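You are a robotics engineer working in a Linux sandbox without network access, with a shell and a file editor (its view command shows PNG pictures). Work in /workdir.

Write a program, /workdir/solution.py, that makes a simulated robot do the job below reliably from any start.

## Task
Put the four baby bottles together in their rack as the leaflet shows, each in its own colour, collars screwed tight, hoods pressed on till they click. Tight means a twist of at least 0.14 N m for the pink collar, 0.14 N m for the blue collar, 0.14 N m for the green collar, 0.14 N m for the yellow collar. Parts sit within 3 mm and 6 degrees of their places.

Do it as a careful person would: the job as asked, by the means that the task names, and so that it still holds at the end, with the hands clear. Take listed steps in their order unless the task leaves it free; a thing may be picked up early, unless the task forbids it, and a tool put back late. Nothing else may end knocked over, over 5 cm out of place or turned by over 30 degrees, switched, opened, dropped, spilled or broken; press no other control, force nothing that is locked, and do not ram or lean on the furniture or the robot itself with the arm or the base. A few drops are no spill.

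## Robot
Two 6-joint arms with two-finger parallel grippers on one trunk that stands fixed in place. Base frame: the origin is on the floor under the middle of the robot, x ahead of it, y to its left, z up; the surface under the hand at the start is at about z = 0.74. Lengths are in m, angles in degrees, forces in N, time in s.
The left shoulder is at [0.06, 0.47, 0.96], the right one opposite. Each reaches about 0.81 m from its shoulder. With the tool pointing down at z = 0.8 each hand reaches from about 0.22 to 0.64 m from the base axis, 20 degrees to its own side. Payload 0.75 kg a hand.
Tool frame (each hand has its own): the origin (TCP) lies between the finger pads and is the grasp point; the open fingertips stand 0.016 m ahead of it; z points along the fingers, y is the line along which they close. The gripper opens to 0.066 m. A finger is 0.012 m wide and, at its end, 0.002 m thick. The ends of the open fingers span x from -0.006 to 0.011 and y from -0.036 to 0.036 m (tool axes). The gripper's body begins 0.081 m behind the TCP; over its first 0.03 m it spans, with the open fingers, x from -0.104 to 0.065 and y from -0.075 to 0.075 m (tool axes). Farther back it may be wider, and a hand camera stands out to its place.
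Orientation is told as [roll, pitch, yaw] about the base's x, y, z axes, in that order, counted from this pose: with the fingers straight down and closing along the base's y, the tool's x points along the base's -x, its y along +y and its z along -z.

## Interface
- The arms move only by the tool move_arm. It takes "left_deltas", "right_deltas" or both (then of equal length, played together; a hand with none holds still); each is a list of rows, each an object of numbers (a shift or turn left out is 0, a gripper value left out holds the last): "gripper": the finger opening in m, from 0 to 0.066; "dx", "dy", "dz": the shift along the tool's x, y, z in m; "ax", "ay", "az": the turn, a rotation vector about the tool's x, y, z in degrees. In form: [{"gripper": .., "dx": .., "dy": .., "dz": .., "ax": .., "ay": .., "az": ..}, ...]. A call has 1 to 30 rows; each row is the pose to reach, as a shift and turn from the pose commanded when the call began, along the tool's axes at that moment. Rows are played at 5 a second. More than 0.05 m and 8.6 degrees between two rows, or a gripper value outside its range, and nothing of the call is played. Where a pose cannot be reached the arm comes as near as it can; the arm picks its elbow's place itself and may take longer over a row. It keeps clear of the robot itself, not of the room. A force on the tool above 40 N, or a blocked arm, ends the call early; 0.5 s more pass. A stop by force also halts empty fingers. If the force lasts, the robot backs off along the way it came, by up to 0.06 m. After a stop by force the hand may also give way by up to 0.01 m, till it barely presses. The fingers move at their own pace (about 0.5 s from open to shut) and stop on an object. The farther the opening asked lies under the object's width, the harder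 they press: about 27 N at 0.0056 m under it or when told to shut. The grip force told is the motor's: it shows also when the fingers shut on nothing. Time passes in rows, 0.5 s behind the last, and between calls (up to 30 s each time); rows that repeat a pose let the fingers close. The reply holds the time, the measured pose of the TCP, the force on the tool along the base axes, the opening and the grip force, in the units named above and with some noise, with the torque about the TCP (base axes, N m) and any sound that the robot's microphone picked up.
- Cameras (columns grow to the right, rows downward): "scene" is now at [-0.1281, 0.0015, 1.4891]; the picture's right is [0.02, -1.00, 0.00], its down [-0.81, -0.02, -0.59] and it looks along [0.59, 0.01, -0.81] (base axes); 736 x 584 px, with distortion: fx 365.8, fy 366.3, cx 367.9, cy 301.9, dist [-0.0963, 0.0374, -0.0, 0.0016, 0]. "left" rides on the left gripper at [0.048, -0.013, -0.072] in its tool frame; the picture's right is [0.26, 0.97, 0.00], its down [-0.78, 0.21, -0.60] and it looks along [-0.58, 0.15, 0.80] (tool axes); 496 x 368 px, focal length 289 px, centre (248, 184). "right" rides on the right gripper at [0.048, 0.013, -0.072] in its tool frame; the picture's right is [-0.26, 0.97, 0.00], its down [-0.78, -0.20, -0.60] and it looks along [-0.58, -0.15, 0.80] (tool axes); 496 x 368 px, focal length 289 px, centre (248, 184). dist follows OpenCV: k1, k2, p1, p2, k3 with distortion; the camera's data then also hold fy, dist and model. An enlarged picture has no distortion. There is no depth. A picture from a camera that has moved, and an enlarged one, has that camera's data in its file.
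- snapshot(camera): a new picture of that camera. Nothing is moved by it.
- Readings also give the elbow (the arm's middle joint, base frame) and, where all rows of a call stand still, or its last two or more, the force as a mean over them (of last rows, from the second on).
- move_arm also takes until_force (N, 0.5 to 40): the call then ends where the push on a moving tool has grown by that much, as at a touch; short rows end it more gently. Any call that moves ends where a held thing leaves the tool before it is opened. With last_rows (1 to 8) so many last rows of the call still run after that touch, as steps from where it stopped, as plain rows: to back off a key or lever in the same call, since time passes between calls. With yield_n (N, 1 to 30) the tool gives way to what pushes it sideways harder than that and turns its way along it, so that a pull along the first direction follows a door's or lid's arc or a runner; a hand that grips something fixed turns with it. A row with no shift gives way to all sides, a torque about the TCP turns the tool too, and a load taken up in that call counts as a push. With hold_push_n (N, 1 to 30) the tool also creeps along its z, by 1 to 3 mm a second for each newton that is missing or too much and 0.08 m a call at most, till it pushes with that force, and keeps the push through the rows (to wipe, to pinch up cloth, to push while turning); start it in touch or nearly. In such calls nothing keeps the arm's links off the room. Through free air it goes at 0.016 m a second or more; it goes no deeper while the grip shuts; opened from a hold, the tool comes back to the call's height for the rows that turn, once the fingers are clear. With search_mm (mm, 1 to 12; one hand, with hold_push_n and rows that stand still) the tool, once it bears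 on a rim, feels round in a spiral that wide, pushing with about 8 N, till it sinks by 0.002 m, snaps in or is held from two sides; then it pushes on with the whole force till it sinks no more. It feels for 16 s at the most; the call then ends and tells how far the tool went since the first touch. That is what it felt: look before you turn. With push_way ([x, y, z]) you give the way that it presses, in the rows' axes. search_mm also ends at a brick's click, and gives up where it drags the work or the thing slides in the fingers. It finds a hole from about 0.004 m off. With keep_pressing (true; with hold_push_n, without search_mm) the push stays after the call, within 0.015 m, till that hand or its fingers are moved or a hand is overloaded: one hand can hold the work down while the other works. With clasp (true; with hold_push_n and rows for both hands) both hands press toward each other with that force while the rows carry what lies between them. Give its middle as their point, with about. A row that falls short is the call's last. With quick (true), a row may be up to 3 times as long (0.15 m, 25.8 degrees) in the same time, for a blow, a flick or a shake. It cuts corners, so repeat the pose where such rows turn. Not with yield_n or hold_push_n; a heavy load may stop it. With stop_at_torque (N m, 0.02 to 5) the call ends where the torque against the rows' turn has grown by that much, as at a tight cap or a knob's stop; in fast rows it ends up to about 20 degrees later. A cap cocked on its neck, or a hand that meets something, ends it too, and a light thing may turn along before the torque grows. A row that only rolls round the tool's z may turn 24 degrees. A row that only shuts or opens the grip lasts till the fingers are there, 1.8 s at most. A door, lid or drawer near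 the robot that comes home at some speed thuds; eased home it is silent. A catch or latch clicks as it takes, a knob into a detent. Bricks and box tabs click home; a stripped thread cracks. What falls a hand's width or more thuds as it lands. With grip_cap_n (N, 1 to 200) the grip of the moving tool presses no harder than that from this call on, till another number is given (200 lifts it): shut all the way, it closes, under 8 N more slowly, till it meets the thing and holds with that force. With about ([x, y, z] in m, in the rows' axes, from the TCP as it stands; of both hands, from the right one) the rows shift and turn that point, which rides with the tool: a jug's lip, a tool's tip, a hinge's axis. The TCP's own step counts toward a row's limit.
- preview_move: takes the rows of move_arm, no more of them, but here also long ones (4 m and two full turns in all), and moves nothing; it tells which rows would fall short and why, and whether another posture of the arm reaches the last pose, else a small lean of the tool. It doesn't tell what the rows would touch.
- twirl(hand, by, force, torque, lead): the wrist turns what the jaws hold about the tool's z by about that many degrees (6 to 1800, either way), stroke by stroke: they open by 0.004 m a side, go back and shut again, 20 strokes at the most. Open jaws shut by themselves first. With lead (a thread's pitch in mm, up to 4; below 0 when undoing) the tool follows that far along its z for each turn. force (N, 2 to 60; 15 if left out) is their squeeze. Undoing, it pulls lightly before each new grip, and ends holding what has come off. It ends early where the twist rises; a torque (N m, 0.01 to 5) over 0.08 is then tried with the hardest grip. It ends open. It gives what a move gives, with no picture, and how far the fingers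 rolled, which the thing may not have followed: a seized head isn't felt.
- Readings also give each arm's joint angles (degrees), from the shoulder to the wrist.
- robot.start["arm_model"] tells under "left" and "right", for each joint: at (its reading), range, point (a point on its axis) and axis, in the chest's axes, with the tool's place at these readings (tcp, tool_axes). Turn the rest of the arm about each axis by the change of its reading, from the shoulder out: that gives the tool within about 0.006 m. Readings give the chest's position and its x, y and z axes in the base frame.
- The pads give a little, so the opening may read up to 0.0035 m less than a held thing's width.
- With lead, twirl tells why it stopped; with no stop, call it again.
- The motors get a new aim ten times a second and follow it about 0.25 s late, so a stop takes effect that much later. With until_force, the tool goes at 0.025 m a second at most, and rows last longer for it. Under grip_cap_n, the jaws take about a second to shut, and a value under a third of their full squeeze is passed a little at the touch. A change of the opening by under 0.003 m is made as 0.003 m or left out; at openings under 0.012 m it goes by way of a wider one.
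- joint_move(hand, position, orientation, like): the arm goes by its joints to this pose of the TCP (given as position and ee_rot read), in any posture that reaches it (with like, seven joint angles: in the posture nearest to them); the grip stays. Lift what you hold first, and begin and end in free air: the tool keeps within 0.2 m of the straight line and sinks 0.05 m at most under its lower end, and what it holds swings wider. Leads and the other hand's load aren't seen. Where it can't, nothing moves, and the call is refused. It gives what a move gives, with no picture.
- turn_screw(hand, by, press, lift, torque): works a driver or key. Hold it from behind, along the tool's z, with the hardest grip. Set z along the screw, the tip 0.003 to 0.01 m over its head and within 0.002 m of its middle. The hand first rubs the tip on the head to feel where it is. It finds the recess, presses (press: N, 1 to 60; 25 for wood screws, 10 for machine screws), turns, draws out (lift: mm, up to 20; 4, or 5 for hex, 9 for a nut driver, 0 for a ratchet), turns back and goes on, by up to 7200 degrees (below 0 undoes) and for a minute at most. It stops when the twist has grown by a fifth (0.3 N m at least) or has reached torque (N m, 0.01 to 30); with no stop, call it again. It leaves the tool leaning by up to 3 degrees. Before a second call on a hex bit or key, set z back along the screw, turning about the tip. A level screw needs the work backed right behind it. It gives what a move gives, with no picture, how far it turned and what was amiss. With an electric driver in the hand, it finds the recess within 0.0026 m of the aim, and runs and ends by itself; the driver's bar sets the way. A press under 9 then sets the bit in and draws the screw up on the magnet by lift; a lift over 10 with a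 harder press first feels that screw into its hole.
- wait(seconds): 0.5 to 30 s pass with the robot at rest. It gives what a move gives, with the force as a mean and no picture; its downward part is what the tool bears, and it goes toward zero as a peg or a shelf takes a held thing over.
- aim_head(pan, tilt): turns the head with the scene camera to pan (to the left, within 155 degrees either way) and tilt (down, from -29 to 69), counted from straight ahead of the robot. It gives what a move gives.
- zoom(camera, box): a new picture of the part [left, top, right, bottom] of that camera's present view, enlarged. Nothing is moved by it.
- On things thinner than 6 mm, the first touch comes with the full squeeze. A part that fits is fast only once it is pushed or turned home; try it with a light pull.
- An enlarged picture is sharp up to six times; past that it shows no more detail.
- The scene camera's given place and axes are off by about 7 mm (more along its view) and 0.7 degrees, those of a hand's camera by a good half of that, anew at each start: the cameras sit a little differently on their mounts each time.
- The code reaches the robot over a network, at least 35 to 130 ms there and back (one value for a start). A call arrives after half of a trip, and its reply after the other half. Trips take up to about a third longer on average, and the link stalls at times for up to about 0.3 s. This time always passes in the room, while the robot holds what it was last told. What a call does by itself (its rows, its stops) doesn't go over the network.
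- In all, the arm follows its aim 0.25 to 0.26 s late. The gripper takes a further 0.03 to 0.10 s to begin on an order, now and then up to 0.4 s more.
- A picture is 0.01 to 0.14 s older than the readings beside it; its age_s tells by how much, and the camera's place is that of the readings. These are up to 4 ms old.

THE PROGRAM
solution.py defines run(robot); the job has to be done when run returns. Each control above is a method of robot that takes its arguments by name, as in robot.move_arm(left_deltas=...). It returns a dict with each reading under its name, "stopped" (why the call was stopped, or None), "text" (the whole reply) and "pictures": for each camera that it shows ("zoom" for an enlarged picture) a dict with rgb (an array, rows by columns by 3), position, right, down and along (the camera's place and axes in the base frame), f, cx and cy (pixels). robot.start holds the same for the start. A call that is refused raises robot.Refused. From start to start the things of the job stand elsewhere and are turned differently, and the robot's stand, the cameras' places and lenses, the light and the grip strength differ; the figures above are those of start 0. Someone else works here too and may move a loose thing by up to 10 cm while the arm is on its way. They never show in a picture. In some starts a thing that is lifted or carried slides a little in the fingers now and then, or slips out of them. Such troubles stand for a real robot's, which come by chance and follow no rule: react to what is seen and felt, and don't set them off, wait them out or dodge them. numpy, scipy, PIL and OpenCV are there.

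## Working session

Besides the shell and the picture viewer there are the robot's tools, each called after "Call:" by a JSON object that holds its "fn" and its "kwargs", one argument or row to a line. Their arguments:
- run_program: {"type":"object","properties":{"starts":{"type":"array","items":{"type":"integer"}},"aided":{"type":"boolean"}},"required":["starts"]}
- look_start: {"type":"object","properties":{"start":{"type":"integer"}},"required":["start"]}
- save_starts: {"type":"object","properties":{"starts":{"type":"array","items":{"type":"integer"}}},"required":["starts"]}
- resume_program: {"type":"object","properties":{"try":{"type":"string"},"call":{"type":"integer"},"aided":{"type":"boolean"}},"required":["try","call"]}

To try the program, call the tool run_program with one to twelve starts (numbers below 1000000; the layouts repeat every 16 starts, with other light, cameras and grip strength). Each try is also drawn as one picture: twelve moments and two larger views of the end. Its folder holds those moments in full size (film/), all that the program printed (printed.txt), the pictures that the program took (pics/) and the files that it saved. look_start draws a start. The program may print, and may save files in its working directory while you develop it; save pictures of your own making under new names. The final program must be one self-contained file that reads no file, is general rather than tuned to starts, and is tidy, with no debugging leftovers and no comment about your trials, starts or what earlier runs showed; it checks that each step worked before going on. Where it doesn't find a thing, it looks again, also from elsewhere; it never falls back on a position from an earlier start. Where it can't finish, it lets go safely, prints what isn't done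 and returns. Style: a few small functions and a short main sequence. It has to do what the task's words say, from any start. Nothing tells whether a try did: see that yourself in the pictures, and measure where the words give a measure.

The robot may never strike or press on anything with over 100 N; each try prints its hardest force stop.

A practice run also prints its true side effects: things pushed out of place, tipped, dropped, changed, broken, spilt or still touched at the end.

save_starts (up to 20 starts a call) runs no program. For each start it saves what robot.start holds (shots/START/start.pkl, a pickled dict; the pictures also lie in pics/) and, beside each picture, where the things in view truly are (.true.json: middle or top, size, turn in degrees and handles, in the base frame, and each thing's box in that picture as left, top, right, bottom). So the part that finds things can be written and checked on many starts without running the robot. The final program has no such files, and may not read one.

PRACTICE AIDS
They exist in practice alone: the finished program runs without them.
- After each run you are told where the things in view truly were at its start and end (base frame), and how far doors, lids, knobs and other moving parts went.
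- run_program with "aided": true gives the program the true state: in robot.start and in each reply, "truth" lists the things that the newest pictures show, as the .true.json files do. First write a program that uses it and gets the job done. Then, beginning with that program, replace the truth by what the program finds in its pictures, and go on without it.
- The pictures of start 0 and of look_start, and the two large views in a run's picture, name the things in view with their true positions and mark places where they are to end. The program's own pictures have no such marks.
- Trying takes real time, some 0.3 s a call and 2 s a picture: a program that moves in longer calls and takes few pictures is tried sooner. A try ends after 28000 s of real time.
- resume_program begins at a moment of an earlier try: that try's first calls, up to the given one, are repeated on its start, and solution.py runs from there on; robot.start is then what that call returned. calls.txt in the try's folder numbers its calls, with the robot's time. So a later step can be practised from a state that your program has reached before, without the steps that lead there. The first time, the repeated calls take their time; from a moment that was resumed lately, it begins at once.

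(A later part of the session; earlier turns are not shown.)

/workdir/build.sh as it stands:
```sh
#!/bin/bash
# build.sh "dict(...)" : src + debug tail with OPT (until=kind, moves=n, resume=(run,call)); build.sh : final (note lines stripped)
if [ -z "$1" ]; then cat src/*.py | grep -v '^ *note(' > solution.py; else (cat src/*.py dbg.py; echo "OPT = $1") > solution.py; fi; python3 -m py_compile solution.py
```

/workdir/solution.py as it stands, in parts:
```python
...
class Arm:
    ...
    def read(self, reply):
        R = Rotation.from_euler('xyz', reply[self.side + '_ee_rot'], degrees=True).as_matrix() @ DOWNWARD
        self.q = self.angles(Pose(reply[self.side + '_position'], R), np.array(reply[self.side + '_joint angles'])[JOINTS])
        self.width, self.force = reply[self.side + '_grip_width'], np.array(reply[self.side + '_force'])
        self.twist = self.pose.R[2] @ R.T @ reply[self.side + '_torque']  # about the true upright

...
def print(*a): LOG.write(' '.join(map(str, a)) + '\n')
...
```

```bash
cd /workdir && cat src/i_work.py src/z_main.py dbg.py lint.py
```

```text
# ---------------------------------------------------------------- drawing the rack within reach

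WALL = Grip(0.007, 0.006, 20)


def rack_goal(bench):
    """A place near the table's edge, as near to the robot's middle as the trays leave room for."""
    rack, ys = bench.rack.p, np.array([part.middle[1] for part in bench.loose])
    right, left = ys[ys < rack[1]].max(initial=-1) + 0.15, ys[ys > rack[1]].min(initial=1) - 0.15
    return Pose([bench.edge + 0.085, np.clip(0, right, left) if right < left else (right + left) / 2, rack[2]])


def pinch_plan(bench, goal):
    """The arm, a ring's colour, and a pinch on that ring's wall by which the rack can be drawn to the goal."""
    shift, options = goal @ bench.rack.inv(), []
    for arm, (colour, (ring,)), tilt in itertools.product(bench.rig.arms, bench.stacks.items(), range(0, 56, 5)):
        pinches = [Pose(ring.pose.p, bench.rack.R) @ spin @ tool_on(WALL.height, tilt).shifted([0, side * 0.029, 0])
                   for side in (-1, 1) for spin in SPINS[1::2]]  # at these angles the wall lies flat between the pads
        costs = pose_costs(arm, pinches, WALL.width, bench.things(ring))
        costs += pose_costs(arm, [shift @ grasp for grasp in pinches], WALL.width, bench.loose)
        options += [(cost + 0.15 * abs(tilt - 10), arm, colour, grasp) for cost, grasp in zip(costs, pinches) if cost < np.inf]
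    for _, arm, colour, grasp in sorted(options, key=lambda option: option[0])[:100]:
        if arm.sweep(grasp, shift @ grasp) < 120:
            return arm, colour, bench.rack.inv() @ grasp
    raise Trouble('the rack is out of reach')


def draw_rack(bench):
    """Slides the empty rack to where both hands reach all of its rings."""
    for leeway in (0.012, 0.014, 0.018, 0.025):
        goal = rack_goal(bench)
        note('rack', None, None, bench.rack.p, heading(bench.rack.R[:, 0]), goal.p, bench.edge)
        if norm(goal.p - bench.rack.p) + 0.001 * abs(heading(bench.rack.R[:, 0])) < leeway:
            return
        arm, colour, tool = pinch_plan(bench, goal)
        bench.go(arm, viewpoint(arm, (bench.rack @ tool).shifted(UP * 0.09), bench.stacks[colour][0]), OPEN)
        locate(bench, arm.look(), colour)
        rack, ring = bench.rack, bench.stacks[colour][0]
        arm.glide(arm.within_reach((rack @ tool).shifted(UP * 0.07)))
        if not take_hold(arm, ring, WALL, rack @ tool, UP * 0.022, bench.things(ring)):
            raise Trouble('the fingers do not get hold of the rack')
        arm.held = None
        arm.move(*[Pose(rack.p + share * (goal.p - rack.p) * [1, 1, 0], turn(turn_of(rack.R) * (1 - share))) @ tool
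                   for share in np.linspace(0.1, 1, 10)], step=0.008)
        note('drawn', None, None, arm.side, round(180 - tool.lean), (arm.pose.p - (goal @ tool).p) * 1000, arm.force, arm.held_width, arm.width)
        let_go(arm, 0.04)
        bench.survey()


# ---------------------------------------------------------------- screwing and pressing

LEDGE = 0.0135  # the step of a collar above its foot: the fingertips bear on it, and later the hood
THREAD = 0.0055  # how far a collar goes down till it seats
PITCH = 0.004
ROUND_COLLAR = 0.059  # an opening that clears a collar
TIGHT = 0.15  # N m
FRICTION = 0.05  # N m: the most that the wrist's own friction adds to a reading


def bearing(height, tilt):
    """The tool's pose in a part's axes in which its fingertips bear on a face at this height."""
    tool = tool_on(height, tilt)
    tip = tool.out(np.array([PAD[0] + min(tilt, 10) * 0.0004, 0, 0.016]))
    return tool.shifted(-tip * [1, 1, 0])


def stroke_plan(bench, colour):
    """The arm, the tool's pose on the collar, and the angles of the longest stroke round the bottle."""
    stack, options = bench.stacks[colour], []
    for arm, tilt in itertools.product(bench.rig.arms, range(0, 31, 5)):
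        tool, middle = bearing(LEDGE, tilt), heading(stack[-1].pose.p - arm.shoulder)
        for half in range(120, 19, -10):
            angles = middle + np.arange(half, -half - 1, -5)
            poses = [Pose(stack[-1].pose.p, turn(UP * angle)) @ tool for angle in angles[::2]]
            if max(map(arm.stretch, poses)) < 0.588:
                cost = pose_costs(arm, poses, 0.04, bench.things(*stack), lift=0).max()
                if cost < 20 and all(arm.posture(pose) is not None for pose in (poses[0], poses[-1])):
                    options.append((300 / half + 0.4 * tilt + 0.3 * cost, arm, tool, angles))
                    break
    if not options:
        raise Trouble(f'the {stack[-1]} is out of reach')
    return min(options, key=lambda option: option[0])[1:]


def find_ledge(arm, pose, ledge):
    """Closes the fingertips lightly round the collar's upper part and slides them down onto its step.
    Takes how far the step is thought to lie above the pose, and gives how far it does."""
    for widest in (0.0468, 0.0468, 0.049, 0.049, 0.049, 0.054, 0.054):
        arm.settle(pose.shifted(UP * (ledge + 0.0025)), 0.0018)
        arm.shut(5)
        height = arm.pose.p[2] - pose.p[2]
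        note('ledge', None, None, round(ledge * 1000, 1), (arm.pose.p - pose.p) * 1000, arm.width, arm.force)
        if 0.04 < arm.width < widest:
            arm.move(*[pose.shifted(UP * max(height - 0.0055, 0))] * 2, push=12)
            note('slid', None, None, (arm.pose.p - pose.p) * 1000, arm.width, arm.force)
            height = arm.pose.p[2] - pose.p[2]
            if arm.push and arm.width > (0.043 if height > 0.0035 else 0.04):
                return height
        ledge = max(ledge, height - 0.0005) if arm.width > 0.043 else min(ledge - 0.0005, height - 0.006)
        arm.grip(ROUND_COLLAR)
    raise Trouble('the fingers do not find the collar\'s step')


def stroke(arm, poses, push):
    """Turns the collar through the poses, pressing the bottle into its ring so that it does not turn along.
    Gives the number of poses passed and the twists read on the way."""
    arm.grip(0, grip_cap_n=200)
    twists, passed, level = [], 0, arm.pose.p[2]
    while arm.push and passed < len(poses) - 1 and max(twists, default=0) < TIGHT + 0.11 and arm.pose.p[2] < level + 0.004:
        run = poses[passed + 1:passed + 9]
        stopped = arm.move(*run, push=push, stop_at_torque=0.3)['stopped'] or ''
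        note('turn', None, None, passed, push, (arm.pose.p - run[-1].p) * 1000, round(arm.twist, 2), np.array(arm.rig.last[arm.side + '_torque']) @ arm.chain(arm.q)[0].R, arm.force, arm.width, arm.push)
        twists += [arm.twist] if arm.push else [0.3] if 'torque' in stopped else []
        passed += len(run) if arm.push else 0
    return passed, twists


def face(bench, arm, colour, pose):
    """Goes near the pose and looks at the stack's top part. Gives how far that lies from where it was thought to."""
    top = bench.stacks[colour][-1]
    bench.go(arm, viewpoint(arm, pose, top), OPEN)
    if locate(bench, arm.look(), colour) < 0.3:
        check_seat(bench, arm, colour, bench.stacks[colour].pop())
        raise Trouble(f'the {top} does not sit where it sat')
    return bench.stacks[colour][-1].pose.p - top.pose.p


def screw(bench, colour):
    """Screws a collar down, stroke by stroke, till it is tight. One that sits cocked counts as loose again."""
    arm, tool, angles = stroke_plan(bench, colour)
    hover = Pose(bench.stacks[colour][-1].pose.p + UP * 0.06, turn(UP * angles.mean())) @ tool
    arm.glide(arm.within_reach(hover.shifted(face(bench, arm, colour, hover))), grip=ROUND_COLLAR)
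    *_, teat, collar = stack = bench.stacks[colour]
    start, end = teat.pose.p[2] + SEATS['collar'] - np.array([0, THREAD])
    note('strokes', None, collar, arm.side, round(180 - tool.lean), len(angles) * 5 - 5)
    turned, passed = (start - collar.pose.p[2]) / PITCH * 360, len(angles) // 2
    ledge, push, idle, firm = 0.0005, 27, [], []
    for _ in range(int(1100 / np.ptp(angles)) + 5):
        heights = np.maximum(start - (turned + angles[0] - angles) * PITCH / 360, end)
        poses = [Pose([*collar.pose.p[:2], z], turn(UP * angle)) @ tool for z, angle in zip(heights, angles)]
        arm.move(*[pose.shifted(UP * 0.011) for pose in poses[passed:0:-4] + poses[:1]])
        ledge, running = find_ledge(arm, poses[0], np.clip(ledge, -0.001, 0.003)), heights[-1] > end
        if ledge > 0.0045:  # it has not gone down as far as it was turned
            let_go(arm, 0.009, ROUND_COLLAR)
            if heights[0] + ledge > start + 0.0045:
                bench.askew.append(stack.pop().at(Pose([*collar.pose.p[:2], start + 0.002])))
                raise Trouble(f'the {collar} sits cocked')
            turned, passed, ledge = max(start - heights[0] - ledge + 0.0015, 0) / PITCH * 360, 0, 0.0015
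            continue
        passed, twists = stroke(arm, poses, 12 if running else push)
        (idle if running else firm).extend(twists)
        if not running:
            push = np.clip(push + (-4 if 'force' in str(bench.rig.last['stopped']) else 2), 19, 31)
        turned, above = turned + max(5 * passed, 40), (arm.pose @ tool.inv()).p[2] - end
        stack[-1] = collar.at(Pose([*collar.pose.p[:2], heights[passed]]))
        let_go(arm, 0.009, ROUND_COLLAR)
        twist = max(np.mean(firm[-3:]), firm[-1] - 0.05) - np.clip(np.median(idle or FRICTION), 0.02, FRICTION) if firm else 0
        note('stroke', arm.look(), stack[-1], round(turned), round(above * 1000, 1), round(twist, 2))
        if twist > TIGHT and turned > 530 and abs(above) < 0.0035:
            bench.done.add(str(collar))
            return
    raise Trouble(f'the {collar} does not get tight')


def press(bench, colour):
    """Presses a hood down with the fingertips till it clicks. One that stays high counts as loose again."""
    rig, stack, options = bench.rig, bench.stacks[colour], []
    hood = stack[-1]
    for arm, tilt in itertools.product(rig.arms, range(0, 41, 5)):
        poses = all_round(hood.pose, bearing(hood.shape.height, tilt))
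        cost, pose = cheapest(arm, poses, pose_costs(arm, poses, 0.01, bench.things(*stack)))
        options.append((cost + 0.4 * tilt - 2 * (not arm.parked), arm, pose))
    _, arm, pose = min(options, key=lambda option: option[0])
    if pose is None:
        raise Trouble(f'the {hood} is out of reach')
    pose = pose.shifted(face(bench, arm, colour, pose.shifted(UP * 0.03)))
    arm.glide(pose.shifted(UP * 0.01))
    arm.grip(0.016, grip_cap_n=200)
    arm.settle(pose.shifted(UP * 0.01), 0.0015, 3)
    arm.move(pose, step=0.005)
    for push in (6, 12, 18, 24, 29, 33):
        arm.move(pose, pose, push=push)
        note('press', None, None, arm.side, round(180 - pose.lean), push, (arm.pose.p - pose.p) * 1000, arm.force, rig.clicked, arm.push)
        if rig.clicked or not arm.push:
            break
    above = arm.pose.p[2] - pose.p[2]
    arm.move(pose, pose.shifted(UP * 0.03), step=0.01)
    if not rig.clicked:
        bench.askew += [bench.stacks[colour].pop().shifted(UP * above)] if above > 0.0035 else []
        raise Trouble(f'the {hood} does not click')
    rig.clicked = False
    bench.done.add(str(hood))


# ---------------------------------------------------------------- the job

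ORDER = ('ring', 'bottle', 'vent', 'teat', 'collar', 'hood')
FASTEN = dict(collar=screw, hood=press)


def unfastened(bench, colour):
    top = bench.stacks[colour][-1]
    return top.kind in FASTEN and str(top) not in bench.done


def search(bench, kind, colours):
    """Looks for a missing part: on the stacks, and with the hands' cameras all over the table."""
    bench.decoys = []
    for colour in colours:
        part = seated(bench, kind, colour)
        arm = min(bench.rig.arms, key=lambda arm: norm(arm.shoulder - part.middle))
        bench.go(arm, arm.within_reach(arm.facing(part.pose.p + UP * (part.shape.height + 0.04), 10)))
        if check_seat(bench, arm, colour, part) or bench.askew:
            return
    for arm, (x, y) in itertools.product(bench.rig.arms, ((0.2, 0.05), (0.1, 0.22), (0.2, 0.35), (0.1, 0.5))):
        bench.go(arm, arm.within_reach(arm.facing(np.array([bench.edge + x, np.sign(arm.shoulder[1]) * y, 1.0]), -10)), OPEN)
        bench.loose += find_parts([arm.look()], {(kind, kind if kind in TINTS else c) for c in colours}, bench.things(), bench.span)
        note('search', arm.view, bench.things())
        if bench.find(kind, colours):
            return
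    raise Trouble(f'no {kind} is to be seen')


def next_move(bench):
    """Does the next thing that the leaflet asks for. Gives False if there is nothing left."""
    arm, level = bench.carrier(), min(map(len, bench.stacks.values()))
    colours = [colour for colour in COLOURS if len(bench.stacks[colour]) == level]
    to_fasten = [colour for colour in COLOURS if unfastened(bench, colour)]
    if arm and (to_fasten or arm.held.kind not in ORDER[level:level + 1]):
        set_down(bench, arm)
    elif to_fasten:
        FASTEN[bench.stacks[to_fasten[0]][-1].kind](bench, to_fasten[0])
    elif level == len(ORDER):
        return False
    elif level != bench.surveyed:
        bench.survey()
    elif arm or bench.find(ORDER[level], colours):
        arm = arm or take(bench, bench.find(ORDER[level], colours), colours)
        put(bench, arm if held_from_above(arm) else hand_over(bench, arm, colours), colours)
    else:
        search(bench, ORDER[level], colours)
    return True


def recover(bench, patience=1):
    """Frees the hands and looks anew. A part stays in the hand through this many troubles."""
    for arm in bench.rig.arms:
        if not arm.held and not arm.parked:
            let_go(arm, 0.02)
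    arm = bench.carrier()
    if arm:
        arm.mishaps += 1
        if arm.mishaps > patience:
            set_down(bench, arm)
    bench.survey()


def persist(bench, work, troubles):
    """Repeats the work as long as it says there is more, through up to this many troubles."""
    in_a_row = 0
    while troubles and in_a_row < 10:
        try:
            if in_a_row and bench.stacks:
                recover(bench)
            if not work(bench):
                return True
            in_a_row = 0
        except (Trouble, bench.rig.robot.Refused) as trouble:
            print(f'Trouble: {trouble}.')
            troubles, in_a_row = troubles - 1, in_a_row + 1
    return False


def report(bench):
    for colour in COLOURS:
        stack = bench.stacks.get(colour, [None])
        lacks = [f'{stack[-1].kind} not fastened'] if len(stack) > 1 and unfastened(bench, colour) else []
        lacks += [f'no {kind}' for kind in ORDER[len(stack):]]
        print(f'{colour}: ' + ('not done: ' + ', '.join(lacks) if lacks else 'done'))


def run(robot):
    bench = Bench(Rig(robot))
    if persist(bench, look_round, 3):
        persist(bench, draw_rack, 4)
        persist(bench, next_move, 36)
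        persist(bench, lambda bench: recover(bench, 0), 3)
    report(bench)


# ---- debug tail
import pickle, os, time, traceback
np.set_printoptions(precision=2, suppress=True, linewidth=200)
SHOTS, DBG = [], dict(calls=0, truth=[], states={})
LOG = open('log.txt', 'w', buffering=1)
def print(*a): LOG.write(' '.join(map(str, a)) + '\n')
def plain(p): return p and (p.kind, p.colour, p.pose.p, p.pose.R, p.squash)
def unplain(t): return t and Part(t[0], t[1], Pose(t[2], t[3]), *t[4:])
def fmt(x):
    if isinstance(x, np.ndarray): return '[' + ' '.join(f'{v:.3f}' if abs(x).max() < 1.3 else f'{v:.1f}' for v in x.ravel()) + ']'
    return f'{x:.4g}' if isinstance(x, float) else str(x)
def note(tag, view, part, *info):
    rig = DBG['rig']; parts = part if isinstance(part, list) else [part] if part else []
    extra = ''
    if view is not None and len(parts) == 1:
        T = [t for t in DBG['truth'] if parts[0].kind.replace('ring', 'rack') in t['name'] and norm(np.array(t['centre']) - parts[0].middle) < .03]
        T.sort(key=lambda t: norm(np.array(t['centre']) - parts[0].middle))
        if T: extra = f" | T d={fmt((parts[0].middle - T[0]['centre']) * 1000 + 1e-9)} tilt {T[0]['tilt']}"
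    for v in view if isinstance(view, list) else [view] if view is not None else []:
        SHOTS.append(dict(tag=tag, jpg=cv2.imencode('.jpg', v.rgb.clip(0, 255).astype(np.uint8), [cv2.IMWRITE_JPEG_QUALITY, 94, cv2.IMWRITE_JPEG_SAMPLING_FACTOR, cv2.IMWRITE_JPEG_SAMPLING_FACTOR_444])[1], f=v.f, cx=v.centre[0] + .5, cy=v.centre[1] + .5, p=v.pose.p, R=v.pose.R,
                          side=v.arm and v.arm.side, q=getattr(v, 'q', None), tool=v.arm and (v.arm.pose.p, v.arm.pose.R), width=v.arm and v.arm.width, parts=[plain(p) for p in parts], truth=DBG['truth']))
    print(f"{rig.last['time_s']:.0f}s c{DBG['calls']}", f'#{len(SHOTS) - 1}' if view is not None else '', tag, parts[0] if len(parts) == 1 else '', *map(fmt, info), extra)
class Proxy:
    def __init__(self, robot): self.real, self.start, self.Refused = robot, robot.start, robot.Refused
    def __getattr__(self, name):
        def call(**kw):
            DBG['calls'] += 1
            r = getattr(self.real, name)(**kw)
            if r.get('pictures') and 'truth' in r: DBG['truth'] = r['truth']
            heard = [l for l in r['text'].split('\n') if l.startswith('heard')]
            if heard or r.get('stopped'): print('   !', name, heard, r.get('stopped'))
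            for l in r['text'].split('\n'):
                key = ''.join(c for c in l[:30] if c.isalpha())[:14]
                if key not in DBG.setdefault('keys', set()):
                    DBG['keys'].add(key)
                    if DBG['calls'] > 16: print('   ?', l[:200])
            return r
        return call
def save_state(bench, tag):
    rig = bench.rig
    DBG['states'][DBG['calls']] = dict(tag=tag, errors=rig.errors, head=rig.head if not DBG['states'] else None,
        arms=[dict(errors=a.errors, aim=a.aim.copy(), strain=a.strain, held=plain(a.held), held_width=a.held_width, parked=a.parked, push=a.push, mishaps=a.mishaps) for a in rig.arms],
        loose=[plain(p) for p in bench.loose], holders=[plain(p) for p in bench.holders], askew=[plain(p) for p in bench.askew],
        stacks={c: [plain(p) for p in s] for c, s in bench.stacks.items()}, edge=bench.edge, done=set(bench.done), vacant=list(bench.vacant), failed=[(f.p, f.R) for f in bench.failed], missed=[plain(p) for p in bench.missed], decoys=[plain(p) for p in bench.decoys], surveyed=bench.surveyed, rims=np.array([p.pose.p for p in bench.rims]), clicked=rig.clicked)
    print(f"== {tag} t={rig.last['time_s']:.0f} call {DBG['calls']} cpu {time.process_time():.0f}")
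def load_state(bench, D, call):
    S, rig = D['states'][call], bench.rig
    rig.errors, rig.head = S['errors'], D['head']
    for a, s in zip(rig.arms, S['arms']): a.__dict__.update(s); a.held = unplain(s['held'])
    bench.loose, bench.holders, bench.askew = ([unplain(p) for p in S[k]] for k in ('loose', 'holders', 'askew'))
    bench.stacks = {c: [unplain(p) for p in s] for c, s in S['stacks'].items()}; bench.edge, bench.done = S['edge'], S['done']
    bench.vacant, bench.failed, bench.surveyed, rig.clicked = S['vacant'], [Pose(*f) for f in S['failed']], S['surveyed'], S['clicked']; DBG['calls'] = call
    bench.rims = [Part('post', None, Pose(p)) for p in S.get('rims', [])]; bench.surveyed *= 'rims' in S
    bench.missed, bench.decoys = ([unplain(p) for p in S[k]] for k in ('missed', 'decoys'))
_run, _next_move, _draw_rack, _look_round, _Bench, _Rig = run, next_move, draw_rack, look_round, Bench, Rig
class Halt(Exception): pass
def next_move(bench):
    kind = (ORDER + ('end',))[min(map(len, bench.stacks.values()))]
    save_state(bench, kind)
    if OPT.get('until') == kind or OPT.get('moves', 1e9) <= 0: raise Halt()
    more = _next_move(bench)
    if more and 'moves' in OPT: OPT['moves'] -= 1
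    return more
def draw_rack(bench):
    if 'resume' in OPT and DBG['D']['states'][OPT['resume'][1]]['tag'] != 'rack': return
    save_state(bench, 'rack'); return _draw_rack(bench)
def look_round(bench):
    if 'resume' not in OPT: return _look_round(bench)
    load_state(bench, DBG['D'], OPT['resume'][1]); bench.rig.call('wait', seconds=.5)
def Rig(robot):
    rig = _Rig.__new__(_Rig); DBG['rig'] = rig; rig.__init__(robot); return rig
def run(robot):
    proxy = Proxy(robot)
    if 'resume' in OPT:
        DBG['D'] = pickle.load(open(f"/workdir/runs/{OPT['resume'][0]}/data.pkl", 'rb')); proxy.start = DBG['D']['start']
    try: _run(proxy)
    except Halt: pass
    except Exception: print(traceback.format_exc()); __import__('sys').stdout.write('CRASH\n')
    finally: pickle.dump(dict(shots=SHOTS, states=DBG['states'], start=proxy.start, head=DBG['rig'].head), open('data.pkl', 'wb'))
import ast,builtins,sys,symtable
src=open('/workdir/solution.py').read(); T=symtable.symtable(src,'s','exec'); G={s.get_name() for s in T.get_symbols() if s.is_assigned() or s.is_imported() or s.is_namespace()}; used=set()
def walk(t):
    for s in t.get_symbols():
        if s.is_global() and s.is_referenced():
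            used.add(s.get_name())
            if s.get_name() not in G and not hasattr(builtins,s.get_name()): print('undefined',s.get_name(),'in',t.get_name())
        if t.get_type()=='function' and s.is_local() and not s.is_referenced() and s.get_name() not in('_','self') and not any(s.get_name() in [x.get_name() for x in c.get_symbols()] for c in t.get_children()): print('unused local',s.get_name(),'in',t.get_name())
    for c in t.get_children(): walk(c)
walk(T); print('unused globals',G-used-{'run'})
```

```bash
cd /workdir && sed -n 168,182p runs/027_start40/log.txt | cut -c1-220; echo ...; sed -n 243,275p runs/027_start40/log.txt | cut -c1-220; echo ...; sed -n 548,585p runs/027_start40/log.txt | cut -c1-220
```

```text
379s c298 #84 examine vent (73 0.748 0.94 1.00) (0 0.752 0.62 0.70) (0 0.742 0.31 0.57) (72 0.747 0.92 1.00) (172 0.801 0.37 0.48) (144 0.790 0.92 0.98) [-3.3 -1.8 0.8] 
379s c298  plan vent right 28.3 31 0.0144 45 
383s c302 #85 last vent 0.99 [0.262 -0.247 -0.208] 0.0279 
386s c305  at  [-0.329 -0.025 -1.208] [-6.2 -3.9 1.7] 
388s c307  shut  0.0133 [0.189 -0.124 -0.802] 
388s c308 #86 hold vent 0.87 [2.2 -0.0 -0.5] 0.83 [1.101 -0.080 -0.927] [0.0 1.5 0.0] 0.0133 
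396s c312  track  [13.1 -0.5 -8.2 3.5 12.6] 0.25 0.88  
396s c312 #87 hold vent 0.8 [0.174 -0.099 -0.101] 0.8 [0.588 -0.118 -0.079] [0.028 -0.611 -0.000] 0.0133 
396s c312  refine  r [0.515 0.260 -0.103 -0.229 0.030 -0.122 -0.032] 
396s c312 #88 locate pink bottle 0.41 [0.6 1.3 0.1] 
Trouble: the rack is not where it was.
408s c318  refine  rvrbrvrv [0.620 0.571 -0.001 0.380 -0.003 0.001 0.000] 
408s c318  tray  160 [0.465 0.352 0.749] 0 
408s c318  tray  151 [0.465 -0.224 0.749] 0 
408s c318 #91 survey  12 of 12 7 
...
558s c428 #120 examine teat (0 0.742 0.95 1.00) [1.6 -1.2 -0.9] 
558s c428  plan teat right 5.2 25 0.0296 25 
561s c432 #121 last teat 0.96 [0.596 0.241 -0.365] 0.0437 
565s c436  at  [1.041 0.737 0.254] [4.9 1.2 -4.0] 
568s c438  shut  0.0269 [0.831 1.079 0.138] 
568s c439 #122 hold teat 0.97 [0.897 -0.166 -0.919] 0.98 [1.210 -0.218 -0.965] [-0.131 -1.158 0.000] 0.0269 
575s c443  track  [0.401 -0.010 -0.308 0.056 0.436] 0.43 0.99  
575s c443 #123 hold teat 0.86 [0.337 -0.101 -0.239] 0.85 [0.573 -0.183 -0.546] [-0.019 0.450 -0.000] 0.0257 
575s c443  refine  trv [0.300 0.343 0.690 1.094 0.035 -0.589 0.099] 
575s c443 #124 locate vent 0.57 [3.5 1.6 0.7] 
581s c447  above  [-0.0 -0.5 17.2] 
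584s c451 #125 down teat [-1.0 -0.8 -4.3] [0.1 0.8 5.3] 
589s c456 #126 seat teat 0.8 0.94 [-4.7 -5.0 2.6] 11.5 
591s c458 #127 seat teat 0.96 1.06 [-2.9 -2.5 -0.3] 9.5 
Trouble: the teat does not sit on the pink stack.
599s c465  refine  rtrrtrt [0.318 -0.146 -0.239 -0.726 0.003 -0.002 -0.000] 
599s c465  tray  160 [0.465 0.352 0.749] 0 
599s c465  tray  150 [0.465 -0.224 0.749] 0 
599s c465 #130 survey  9 of 8 7 
== teat t=599 call 465 cpu 91
606s c467 #131 examine teat (10 0.850 0.89 1.00) [-0.020 0.080 0.427] 
606s c467  plan teat left 60.8 12 0.0296 10 
609s c470 #132 last teat 1 [-0.366 -0.102 0.498] 0.0439 
611s c472  at  [0.008 -0.376 0.652] [3.9 -5.7 -1.8] 
614s c474  shut  0.0291 [-0.205 -0.573 0.168] 
614s c475 #133 hold teat 0.86 [-0.768 0.283 0.202] 0.87 [-1.153 0.259 0.858] [0.276 -0.684 0.000] 0.0291 
617s c478  track  [-0.008 -0.010 0.017 0.031 0.152] 0.85 1  
617s c478 #134 hold teat 0.93 [0.285 0.059 -0.030] 0.93 [0.107 -0.002 0.837] [0.4 -2.1 0.0] 0.0291 
617s c478  refine  rvrtrt [-1.5 -0.7 -0.5 0.5 0.3 -0.2 -0.0] 
617s c478 #135 locate vent 1 [-1.6 0.2 -0.3] 
620s c480  above  [-0.2 0.3 17.0] 
623s c484 #136 down teat [0.353 -0.517 -0.239] [-0.6 1.5 7.0] 
628s c489 #137 seat teat 0.98 1.08 [1.162 -0.332 0.240] 0.7 
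...
1345s c973 #221 last blue hood 0.75 [0.699 -0.753 0.317] 0.0659 
1348s c975  at  [-0.533 -0.811 -0.615] [2.1 -0.5 2.4] 
1350s c977  shut  0.0501 [-1.4 -1.3 -1.5] 
1350s c978 #222 hold blue hood 0.92 [-1.114 0.564 0.445] 0.95 [-1.150 0.397 1.085] [-0.3 -3.0 0.0] 0.0501 
1356s c982  track  [0.2 -0.1 -1.5 -0.1 -1.0] 0.56 0.8 MOVED 
1356s c982 #223 hold blue hood 0.89 [0.563 -0.046 -0.545] 0.87 [1.4 -0.1 -0.8] [-0.1 -2.8 -0.0] 0.0491 
1356s c982  refine  rch [0.305 0.522 -0.392 -0.368 0.352 -0.046 -0.004] 
1356s c982 #224 locate blue collar 0.69 [-0.948 0.402 -0.116] 
1362s c985  above  [-0.5 -0.3 46.7] 
1366s c989 #225 down blue hood [0.432 -0.333 -0.634] [5.0 -5.1 9.6] 
1370s c994 #226 seat blue hood 0.72 0.82 [8.1 -4.8 0.9] 13.6 
1373s c996 #227 seat blue hood 0.62 0.72 [10.3 -7.8 -2.3] 5.8 
Trouble: the hood does not sit on the blue stack.
1380s c1003  refine  rhrhrrh [-0.174 -0.899 -0.160 0.588 0.002 -0.000 -0.000] 
1380s c1003  tray  161 [0.465 0.352 0.749] 0 
1380s c1003  tray  151 [0.465 -0.222 0.749] 0 
1380s c1003 #230 survey  1 of 0 7 
== hood t=1380 call 1003 cpu 173
1387s c1005 #231 examine blue hood (13 0.850 0.78 1.00) [-1.059 0.727 1.270] 
1387s c1005  plan blue hood left 58.1 23 0.05 35 
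1390s c1008 #232 last blue hood 0.83 [0.327 -0.928 0.322] 0.0642 
1393s c1011  at  [0.869 -0.246 0.895] [-0.500 1.200 -0.500] 
1396s c1013  shut  0.0499 [1.4 -1.6 4.5] 
1396s c1014 #233 hold blue hood 0.87 [-0.940 0.198 -0.372] 0.85 [-1.8 0.1 0.0] [0.180 0.323 -0.000] 0.0499 
1401s c1018  track  [-0.018 -0.200 -0.124 -0.260 0.576] 0.43 0.98  
1401s c1018 #234 hold blue hood 0.81 [0.904 0.510 0.324] 0.88 [-0.520 0.384 0.552] [0.1 4.5 -0.0] 0.0499 
1401s c1018  refine  hch [-0.027 0.303 -0.367 0.108 0.223 -0.011 0.012] 
1401s c1018 #235 locate blue collar 0.92 [-0.119 0.704 -0.185] 
1408s c1023  above  [0.7 0.5 48.9] 
1412s c1027 #236 down blue hood [-0.375 0.869 -1.281] [-1.5 3.4 6.9] 
1418s c1032 #237 seat blue hood 0.85 0.95 [-0.381 0.284 -0.514] 0.6 
1418s c1032  refine  hhh [-0.024 -0.095 -0.564 -0.048 0.181 0.036 -0.009] 
== end t=1418 call 1032 cpu 176
1426s c1035  refine  rhrh [0.838 -0.050 -0.745 -0.225 0.034 -0.004 -0.071] 
1426s c1035 #238 locate blue hood 0.72 [-0.551 -0.886 -0.129] 
1432s c1040  press  right 10 6 [0.493 1.099 -0.069] [2.3 3.5 14.7] False 6 
   ! move_arm ['heard: snap'] None
1433s c1041  press  right 10 12 [-0.714 -1.180 -1.118] [5.9 7.3 21.7] True 12 
```

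```bash
cd /workdir && sed -n 375,420p runs/027_start57/log.txt | cut -c1-220
```

```text
910s c670 #168 hold green collar 0.8 [0.216 -0.241 -0.299] 0.74 [0.755 -0.393 -0.855] [-0.062 -1.017 0.000] 0.0522 
916s c674  track  [0.002 0.004 0.142 0.003 -0.264] 0.61 1  
916s c674 #169 hold green collar 0.86 [-0.422 -0.057 0.520] 0.94 [-1.2 0.1 1.4] [0.475 0.830 -0.000] 0.0522 
916s c674  refine  rtrt [-0.946 0.600 0.012 -0.633 0.226 0.329 -0.012] 
916s c674 #170 locate teat 0.88 [-0.712 0.235 -0.044] 
923s c678  above  [-0.3 -0.0 13.9] 
924s c680  track  [-0.053 0.013 0.142 0.007 -0.155] 0.62 1  
924s c680 #171 down green collar 0.007 [-0.9 1.0 8.4] 8.4 [0.046 -0.315] [1.3 1.9 4.3] 
927s c682  track  [0.000 0.000 0.000 0.000 0.000] 0.67 1  
927s c682 #172 down green collar 0.003 [0.4 -0.1 3.9] 3.9 [-0.156 0.052] [0.6 1.7 1.7] 
930s c685  track  [0.001 -0.014 0.151 0.050 -0.052] 0.69 0.99  
930s c685 #173 down green collar 0 [-0.174 0.204 -0.708] -0.7 [-0.006 -0.079] [2.0 3.0 7.4] 
936s c690 #174 seat green collar 0.91 1.01 [-0.413 0.233 -0.752] 0.5 
936s c690  refine  rcrcrt [0.000 0.009 -0.551 -0.126 0.176 0.256 -0.012] 
== collar t=936 call 690 cpu 117
946s c694  refine  rcrcrtrc [0.029 -0.490 -0.406 0.069 -0.112 0.188 -0.020] 
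946s c694 #175 locate green collar 0.98 [-1.056 -0.303 0.136] 
948s c695  strokes green collar left 0 240 
956s c699  ledge  0.5 [1.2 -0.3 5.5] 0.0429 [-0.1 0.7 4.3] 
957s c700  slid  [2.1 -1.8 5.2] 0.0436 [3.7 -2.4 20.5] 
   ! move_arm [] stopped in row 3 (left hand): the held thing left the tool; the commanded pose is now the measured one
   ? stopped in row 3 (left hand): the held thing left the tool; the commanded pose is now the measured one
Trouble: the green collar sits cocked.
969s c711  refine  rtrcrtrc [-1.4 0.3 0.1 -0.3 0.0 0.0 0.0] 
969s c711  tray  176 [0.466 0.206 0.749] 0 
969s c711  tray  162 [0.468 -0.372 0.749] 0 
969s c711 #178 survey  6 of 5 3 
== collar t=969 call 711 cpu 120
977s c713 #179 examine green collar (1 0.842 0.96 1.00) [-0.531 1.050 -1.094] 
977s c713  plan green collar left 56.8 9 0.0528 10 
981s c716 #180 last green collar 1 [0.436 -0.975 -0.283] 0.066 
982s c717  at  [-1.033 0.453 -0.124] [0.0 -1.0 3.0] 
985s c719  shut  0.0522 [-0.920 -0.076 0.002] 
985s c720 #181 hold green collar 0.91 [-0.508 -0.078 -0.547] 0.91 [-0.357 -0.080 -0.723] [0.085 -0.939 -0.000] 0.0522 
988s c723  above  [-0.3 0.3 13.6] 
988s c725  track  [0.074 0.014 0.131 0.032 0.365] 0.81 0.98  
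988s c725 #182 down green collar 0.007 [-0.7 0.2 7.6] 7.7 [0.193 0.023] [0.5 -0.3 1.5] 
991s c727  track  [0.000 0.000 0.000 0.000 0.000] 0.88 1  
991s c727 #183 down green collar 0.003 [0.1 -0.4 3.1] 3.1 [0.084 0.022] [1.1 -0.9 3.1] 
994s c730  track  [-0.014 0.001 0.027 -0.015 0.032] 0.84 1  
994s c730 #184 down green collar 0 [-0.079 -0.212 -0.463] -0.5 [0.038 0.066] [0.5 -2.3 12.3] 
1000s c735 #185 seat green collar 0.93 1.03 [-0.438 -0.617 0.274] 0.5 
1000s c735  refine  rcrcrtrc [0.315 -0.385 -0.071 0.129 -0.037 0.089 0.011] 
== collar t=1000 call 735 cpu 130
1002s c737  refine  rcrcrtrc [1.089 -0.541 -0.472 0.120 -0.005 0.223 0.043] 
1002s c737 #186 locate green collar 0.9 [-0.866 -0.171 0.102] 
```

```bash
cd /workdir && ./build.sh && python3 lint.py; wc solution.py; grep -n "note\|pickle\|open(" solution.py; awk 'length>130' solution.py | wc -l
```

```text
unused local line in contour
unused local .0 in genexpr
unused local .0 in genexpr
unused local .0 in genexpr
unused local .0 in genexpr
unused local view in seek
unused local others in seek
unused local .0 in genexpr
unused local .0 in genexpr
unused local pose in misses
unused local .0 in genexpr
unused local ys in table_edge
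unused local x in table_edge
unused local usual in best_guesses
unused local least in best_guesses
unused local pixels in best_guesses
unused local .0 in genexpr
unused local .0 in genexpr
unused local score in tray_rim
unused local .0 in genexpr
unused local frame in all_round
unused local tool in all_round
unused local width in gripper_points
unused local play in gripper_points
unused local .0 in genexpr
unused local r in carried_points
unused local z in carried_points
unused local .0 in genexpr
unused local .0 in genexpr
unused local kind in find
unused local colours in find
unused local .0 in genexpr
unused local but in things
unused local .0 in genexpr
unused local point in rims_near
unused local foot in place_rack
unused local .0 in genexpr
unused local shift in follow_rack
unused local shift_more in follow_rack
unused local .0 in genexpr
unused local eye in misses
unused local .0 in genexpr
unused local .0 in genexpr
unused local .0 in genexpr
unused local .0 in genexpr
unused local .0 in genexpr
unused local upright in examine
unused local aslant in examine
unused local .0 in genexpr
unused local .0 in genexpr
unused local part in swung
unused local pads in swung
unused local .0 in genexpr
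unused local giver_points in meeting
unused local a in meeting
unused local b in meeting
unused local .0 in genexpr
unused local .0 in genexpr
unused local .0 in genexpr
unused local .0 in genexpr
unused local .0 in genexpr
unused local .0 in genexpr
unused local .0 in genexpr
unused local middle in set_down
unused local pivot in leaning
unused local .0 in genexpr
unused local tilt in pinch_plan
unused local .0 in genexpr
unused globals set()
 1807 11679 93090 solution.py
16
```

```bash
cd /workdir && cat > lint.py <<'E'
import ast,builtins,re
src=open('/workdir/solution.py').read(); T=ast.parse(src)
loads=lambda n:{x.id for x in ast.walk(n) if isinstance(x,ast.Name) and isinstance(x.ctx,ast.Load)}
stores=lambda n:{x.id for x in ast.walk(n) if isinstance(x,ast.Name) and isinstance(x.ctx,ast.Store)}|{x.arg for x in ast.walk(n) if isinstance(x,ast.arg)}|{x.name for x in ast.walk(n) if isinstance(x,(ast.FunctionDef,ast.ClassDef)) and x is not n}
G=set()
for n in T.body:
    if isinstance(n,(ast.FunctionDef,ast.ClassDef)): G.add(n.name)
    elif isinstance(n,(ast.Import,ast.ImportFrom)): G|={(a.asname or a.name) for a in n.names}
    else: G|=stores(n)
tops=[n for n in T.body if isinstance(n,ast.FunctionDef)]+[m for n in T.body if isinstance(n,ast.ClassDef) for m in n.body if isinstance(m,ast.FunctionDef)]
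for f in tops:
    u=stores(f)-loads(f)-{'_','self'}
    if u: print('unused',f.name,u)
    d={x for x in loads(f)-stores(f)-G if not hasattr(builtins,x)}
    if d: print('undefined',f.name,d)
print('unused globals',G-loads(T)-{'run'})
al={x.attr for x in ast.walk(T) if isinstance(x,ast.Attribute) and isinstance(x.ctx,ast.Load)}
print('unused attrs',({x.attr for x in ast.walk(T) if isinstance(x,ast.Attribute) and isinstance(x.ctx,ast.Store)}|{m.name for n in T.body if isinstance(n,ast.ClassDef) for m in n.body if isinstance(m,ast.FunctionDef) and m.name[0]!='_'})-al)
E
python3 lint.py; awk 'length>130 {print NR": "length}' solution.py | tr '\n' ' '
```

```text
undefined persist {'trouble'}
unused globals set()
unused attrs set()
642: 131 673: 132 724: 140 754: 132 788: 144 793: 141 831: 131 883: 133 970: 132 1166: 134 1258: 145 1259: 139 1284: 138 1311: 140 1320: 141 1737: 132 
```

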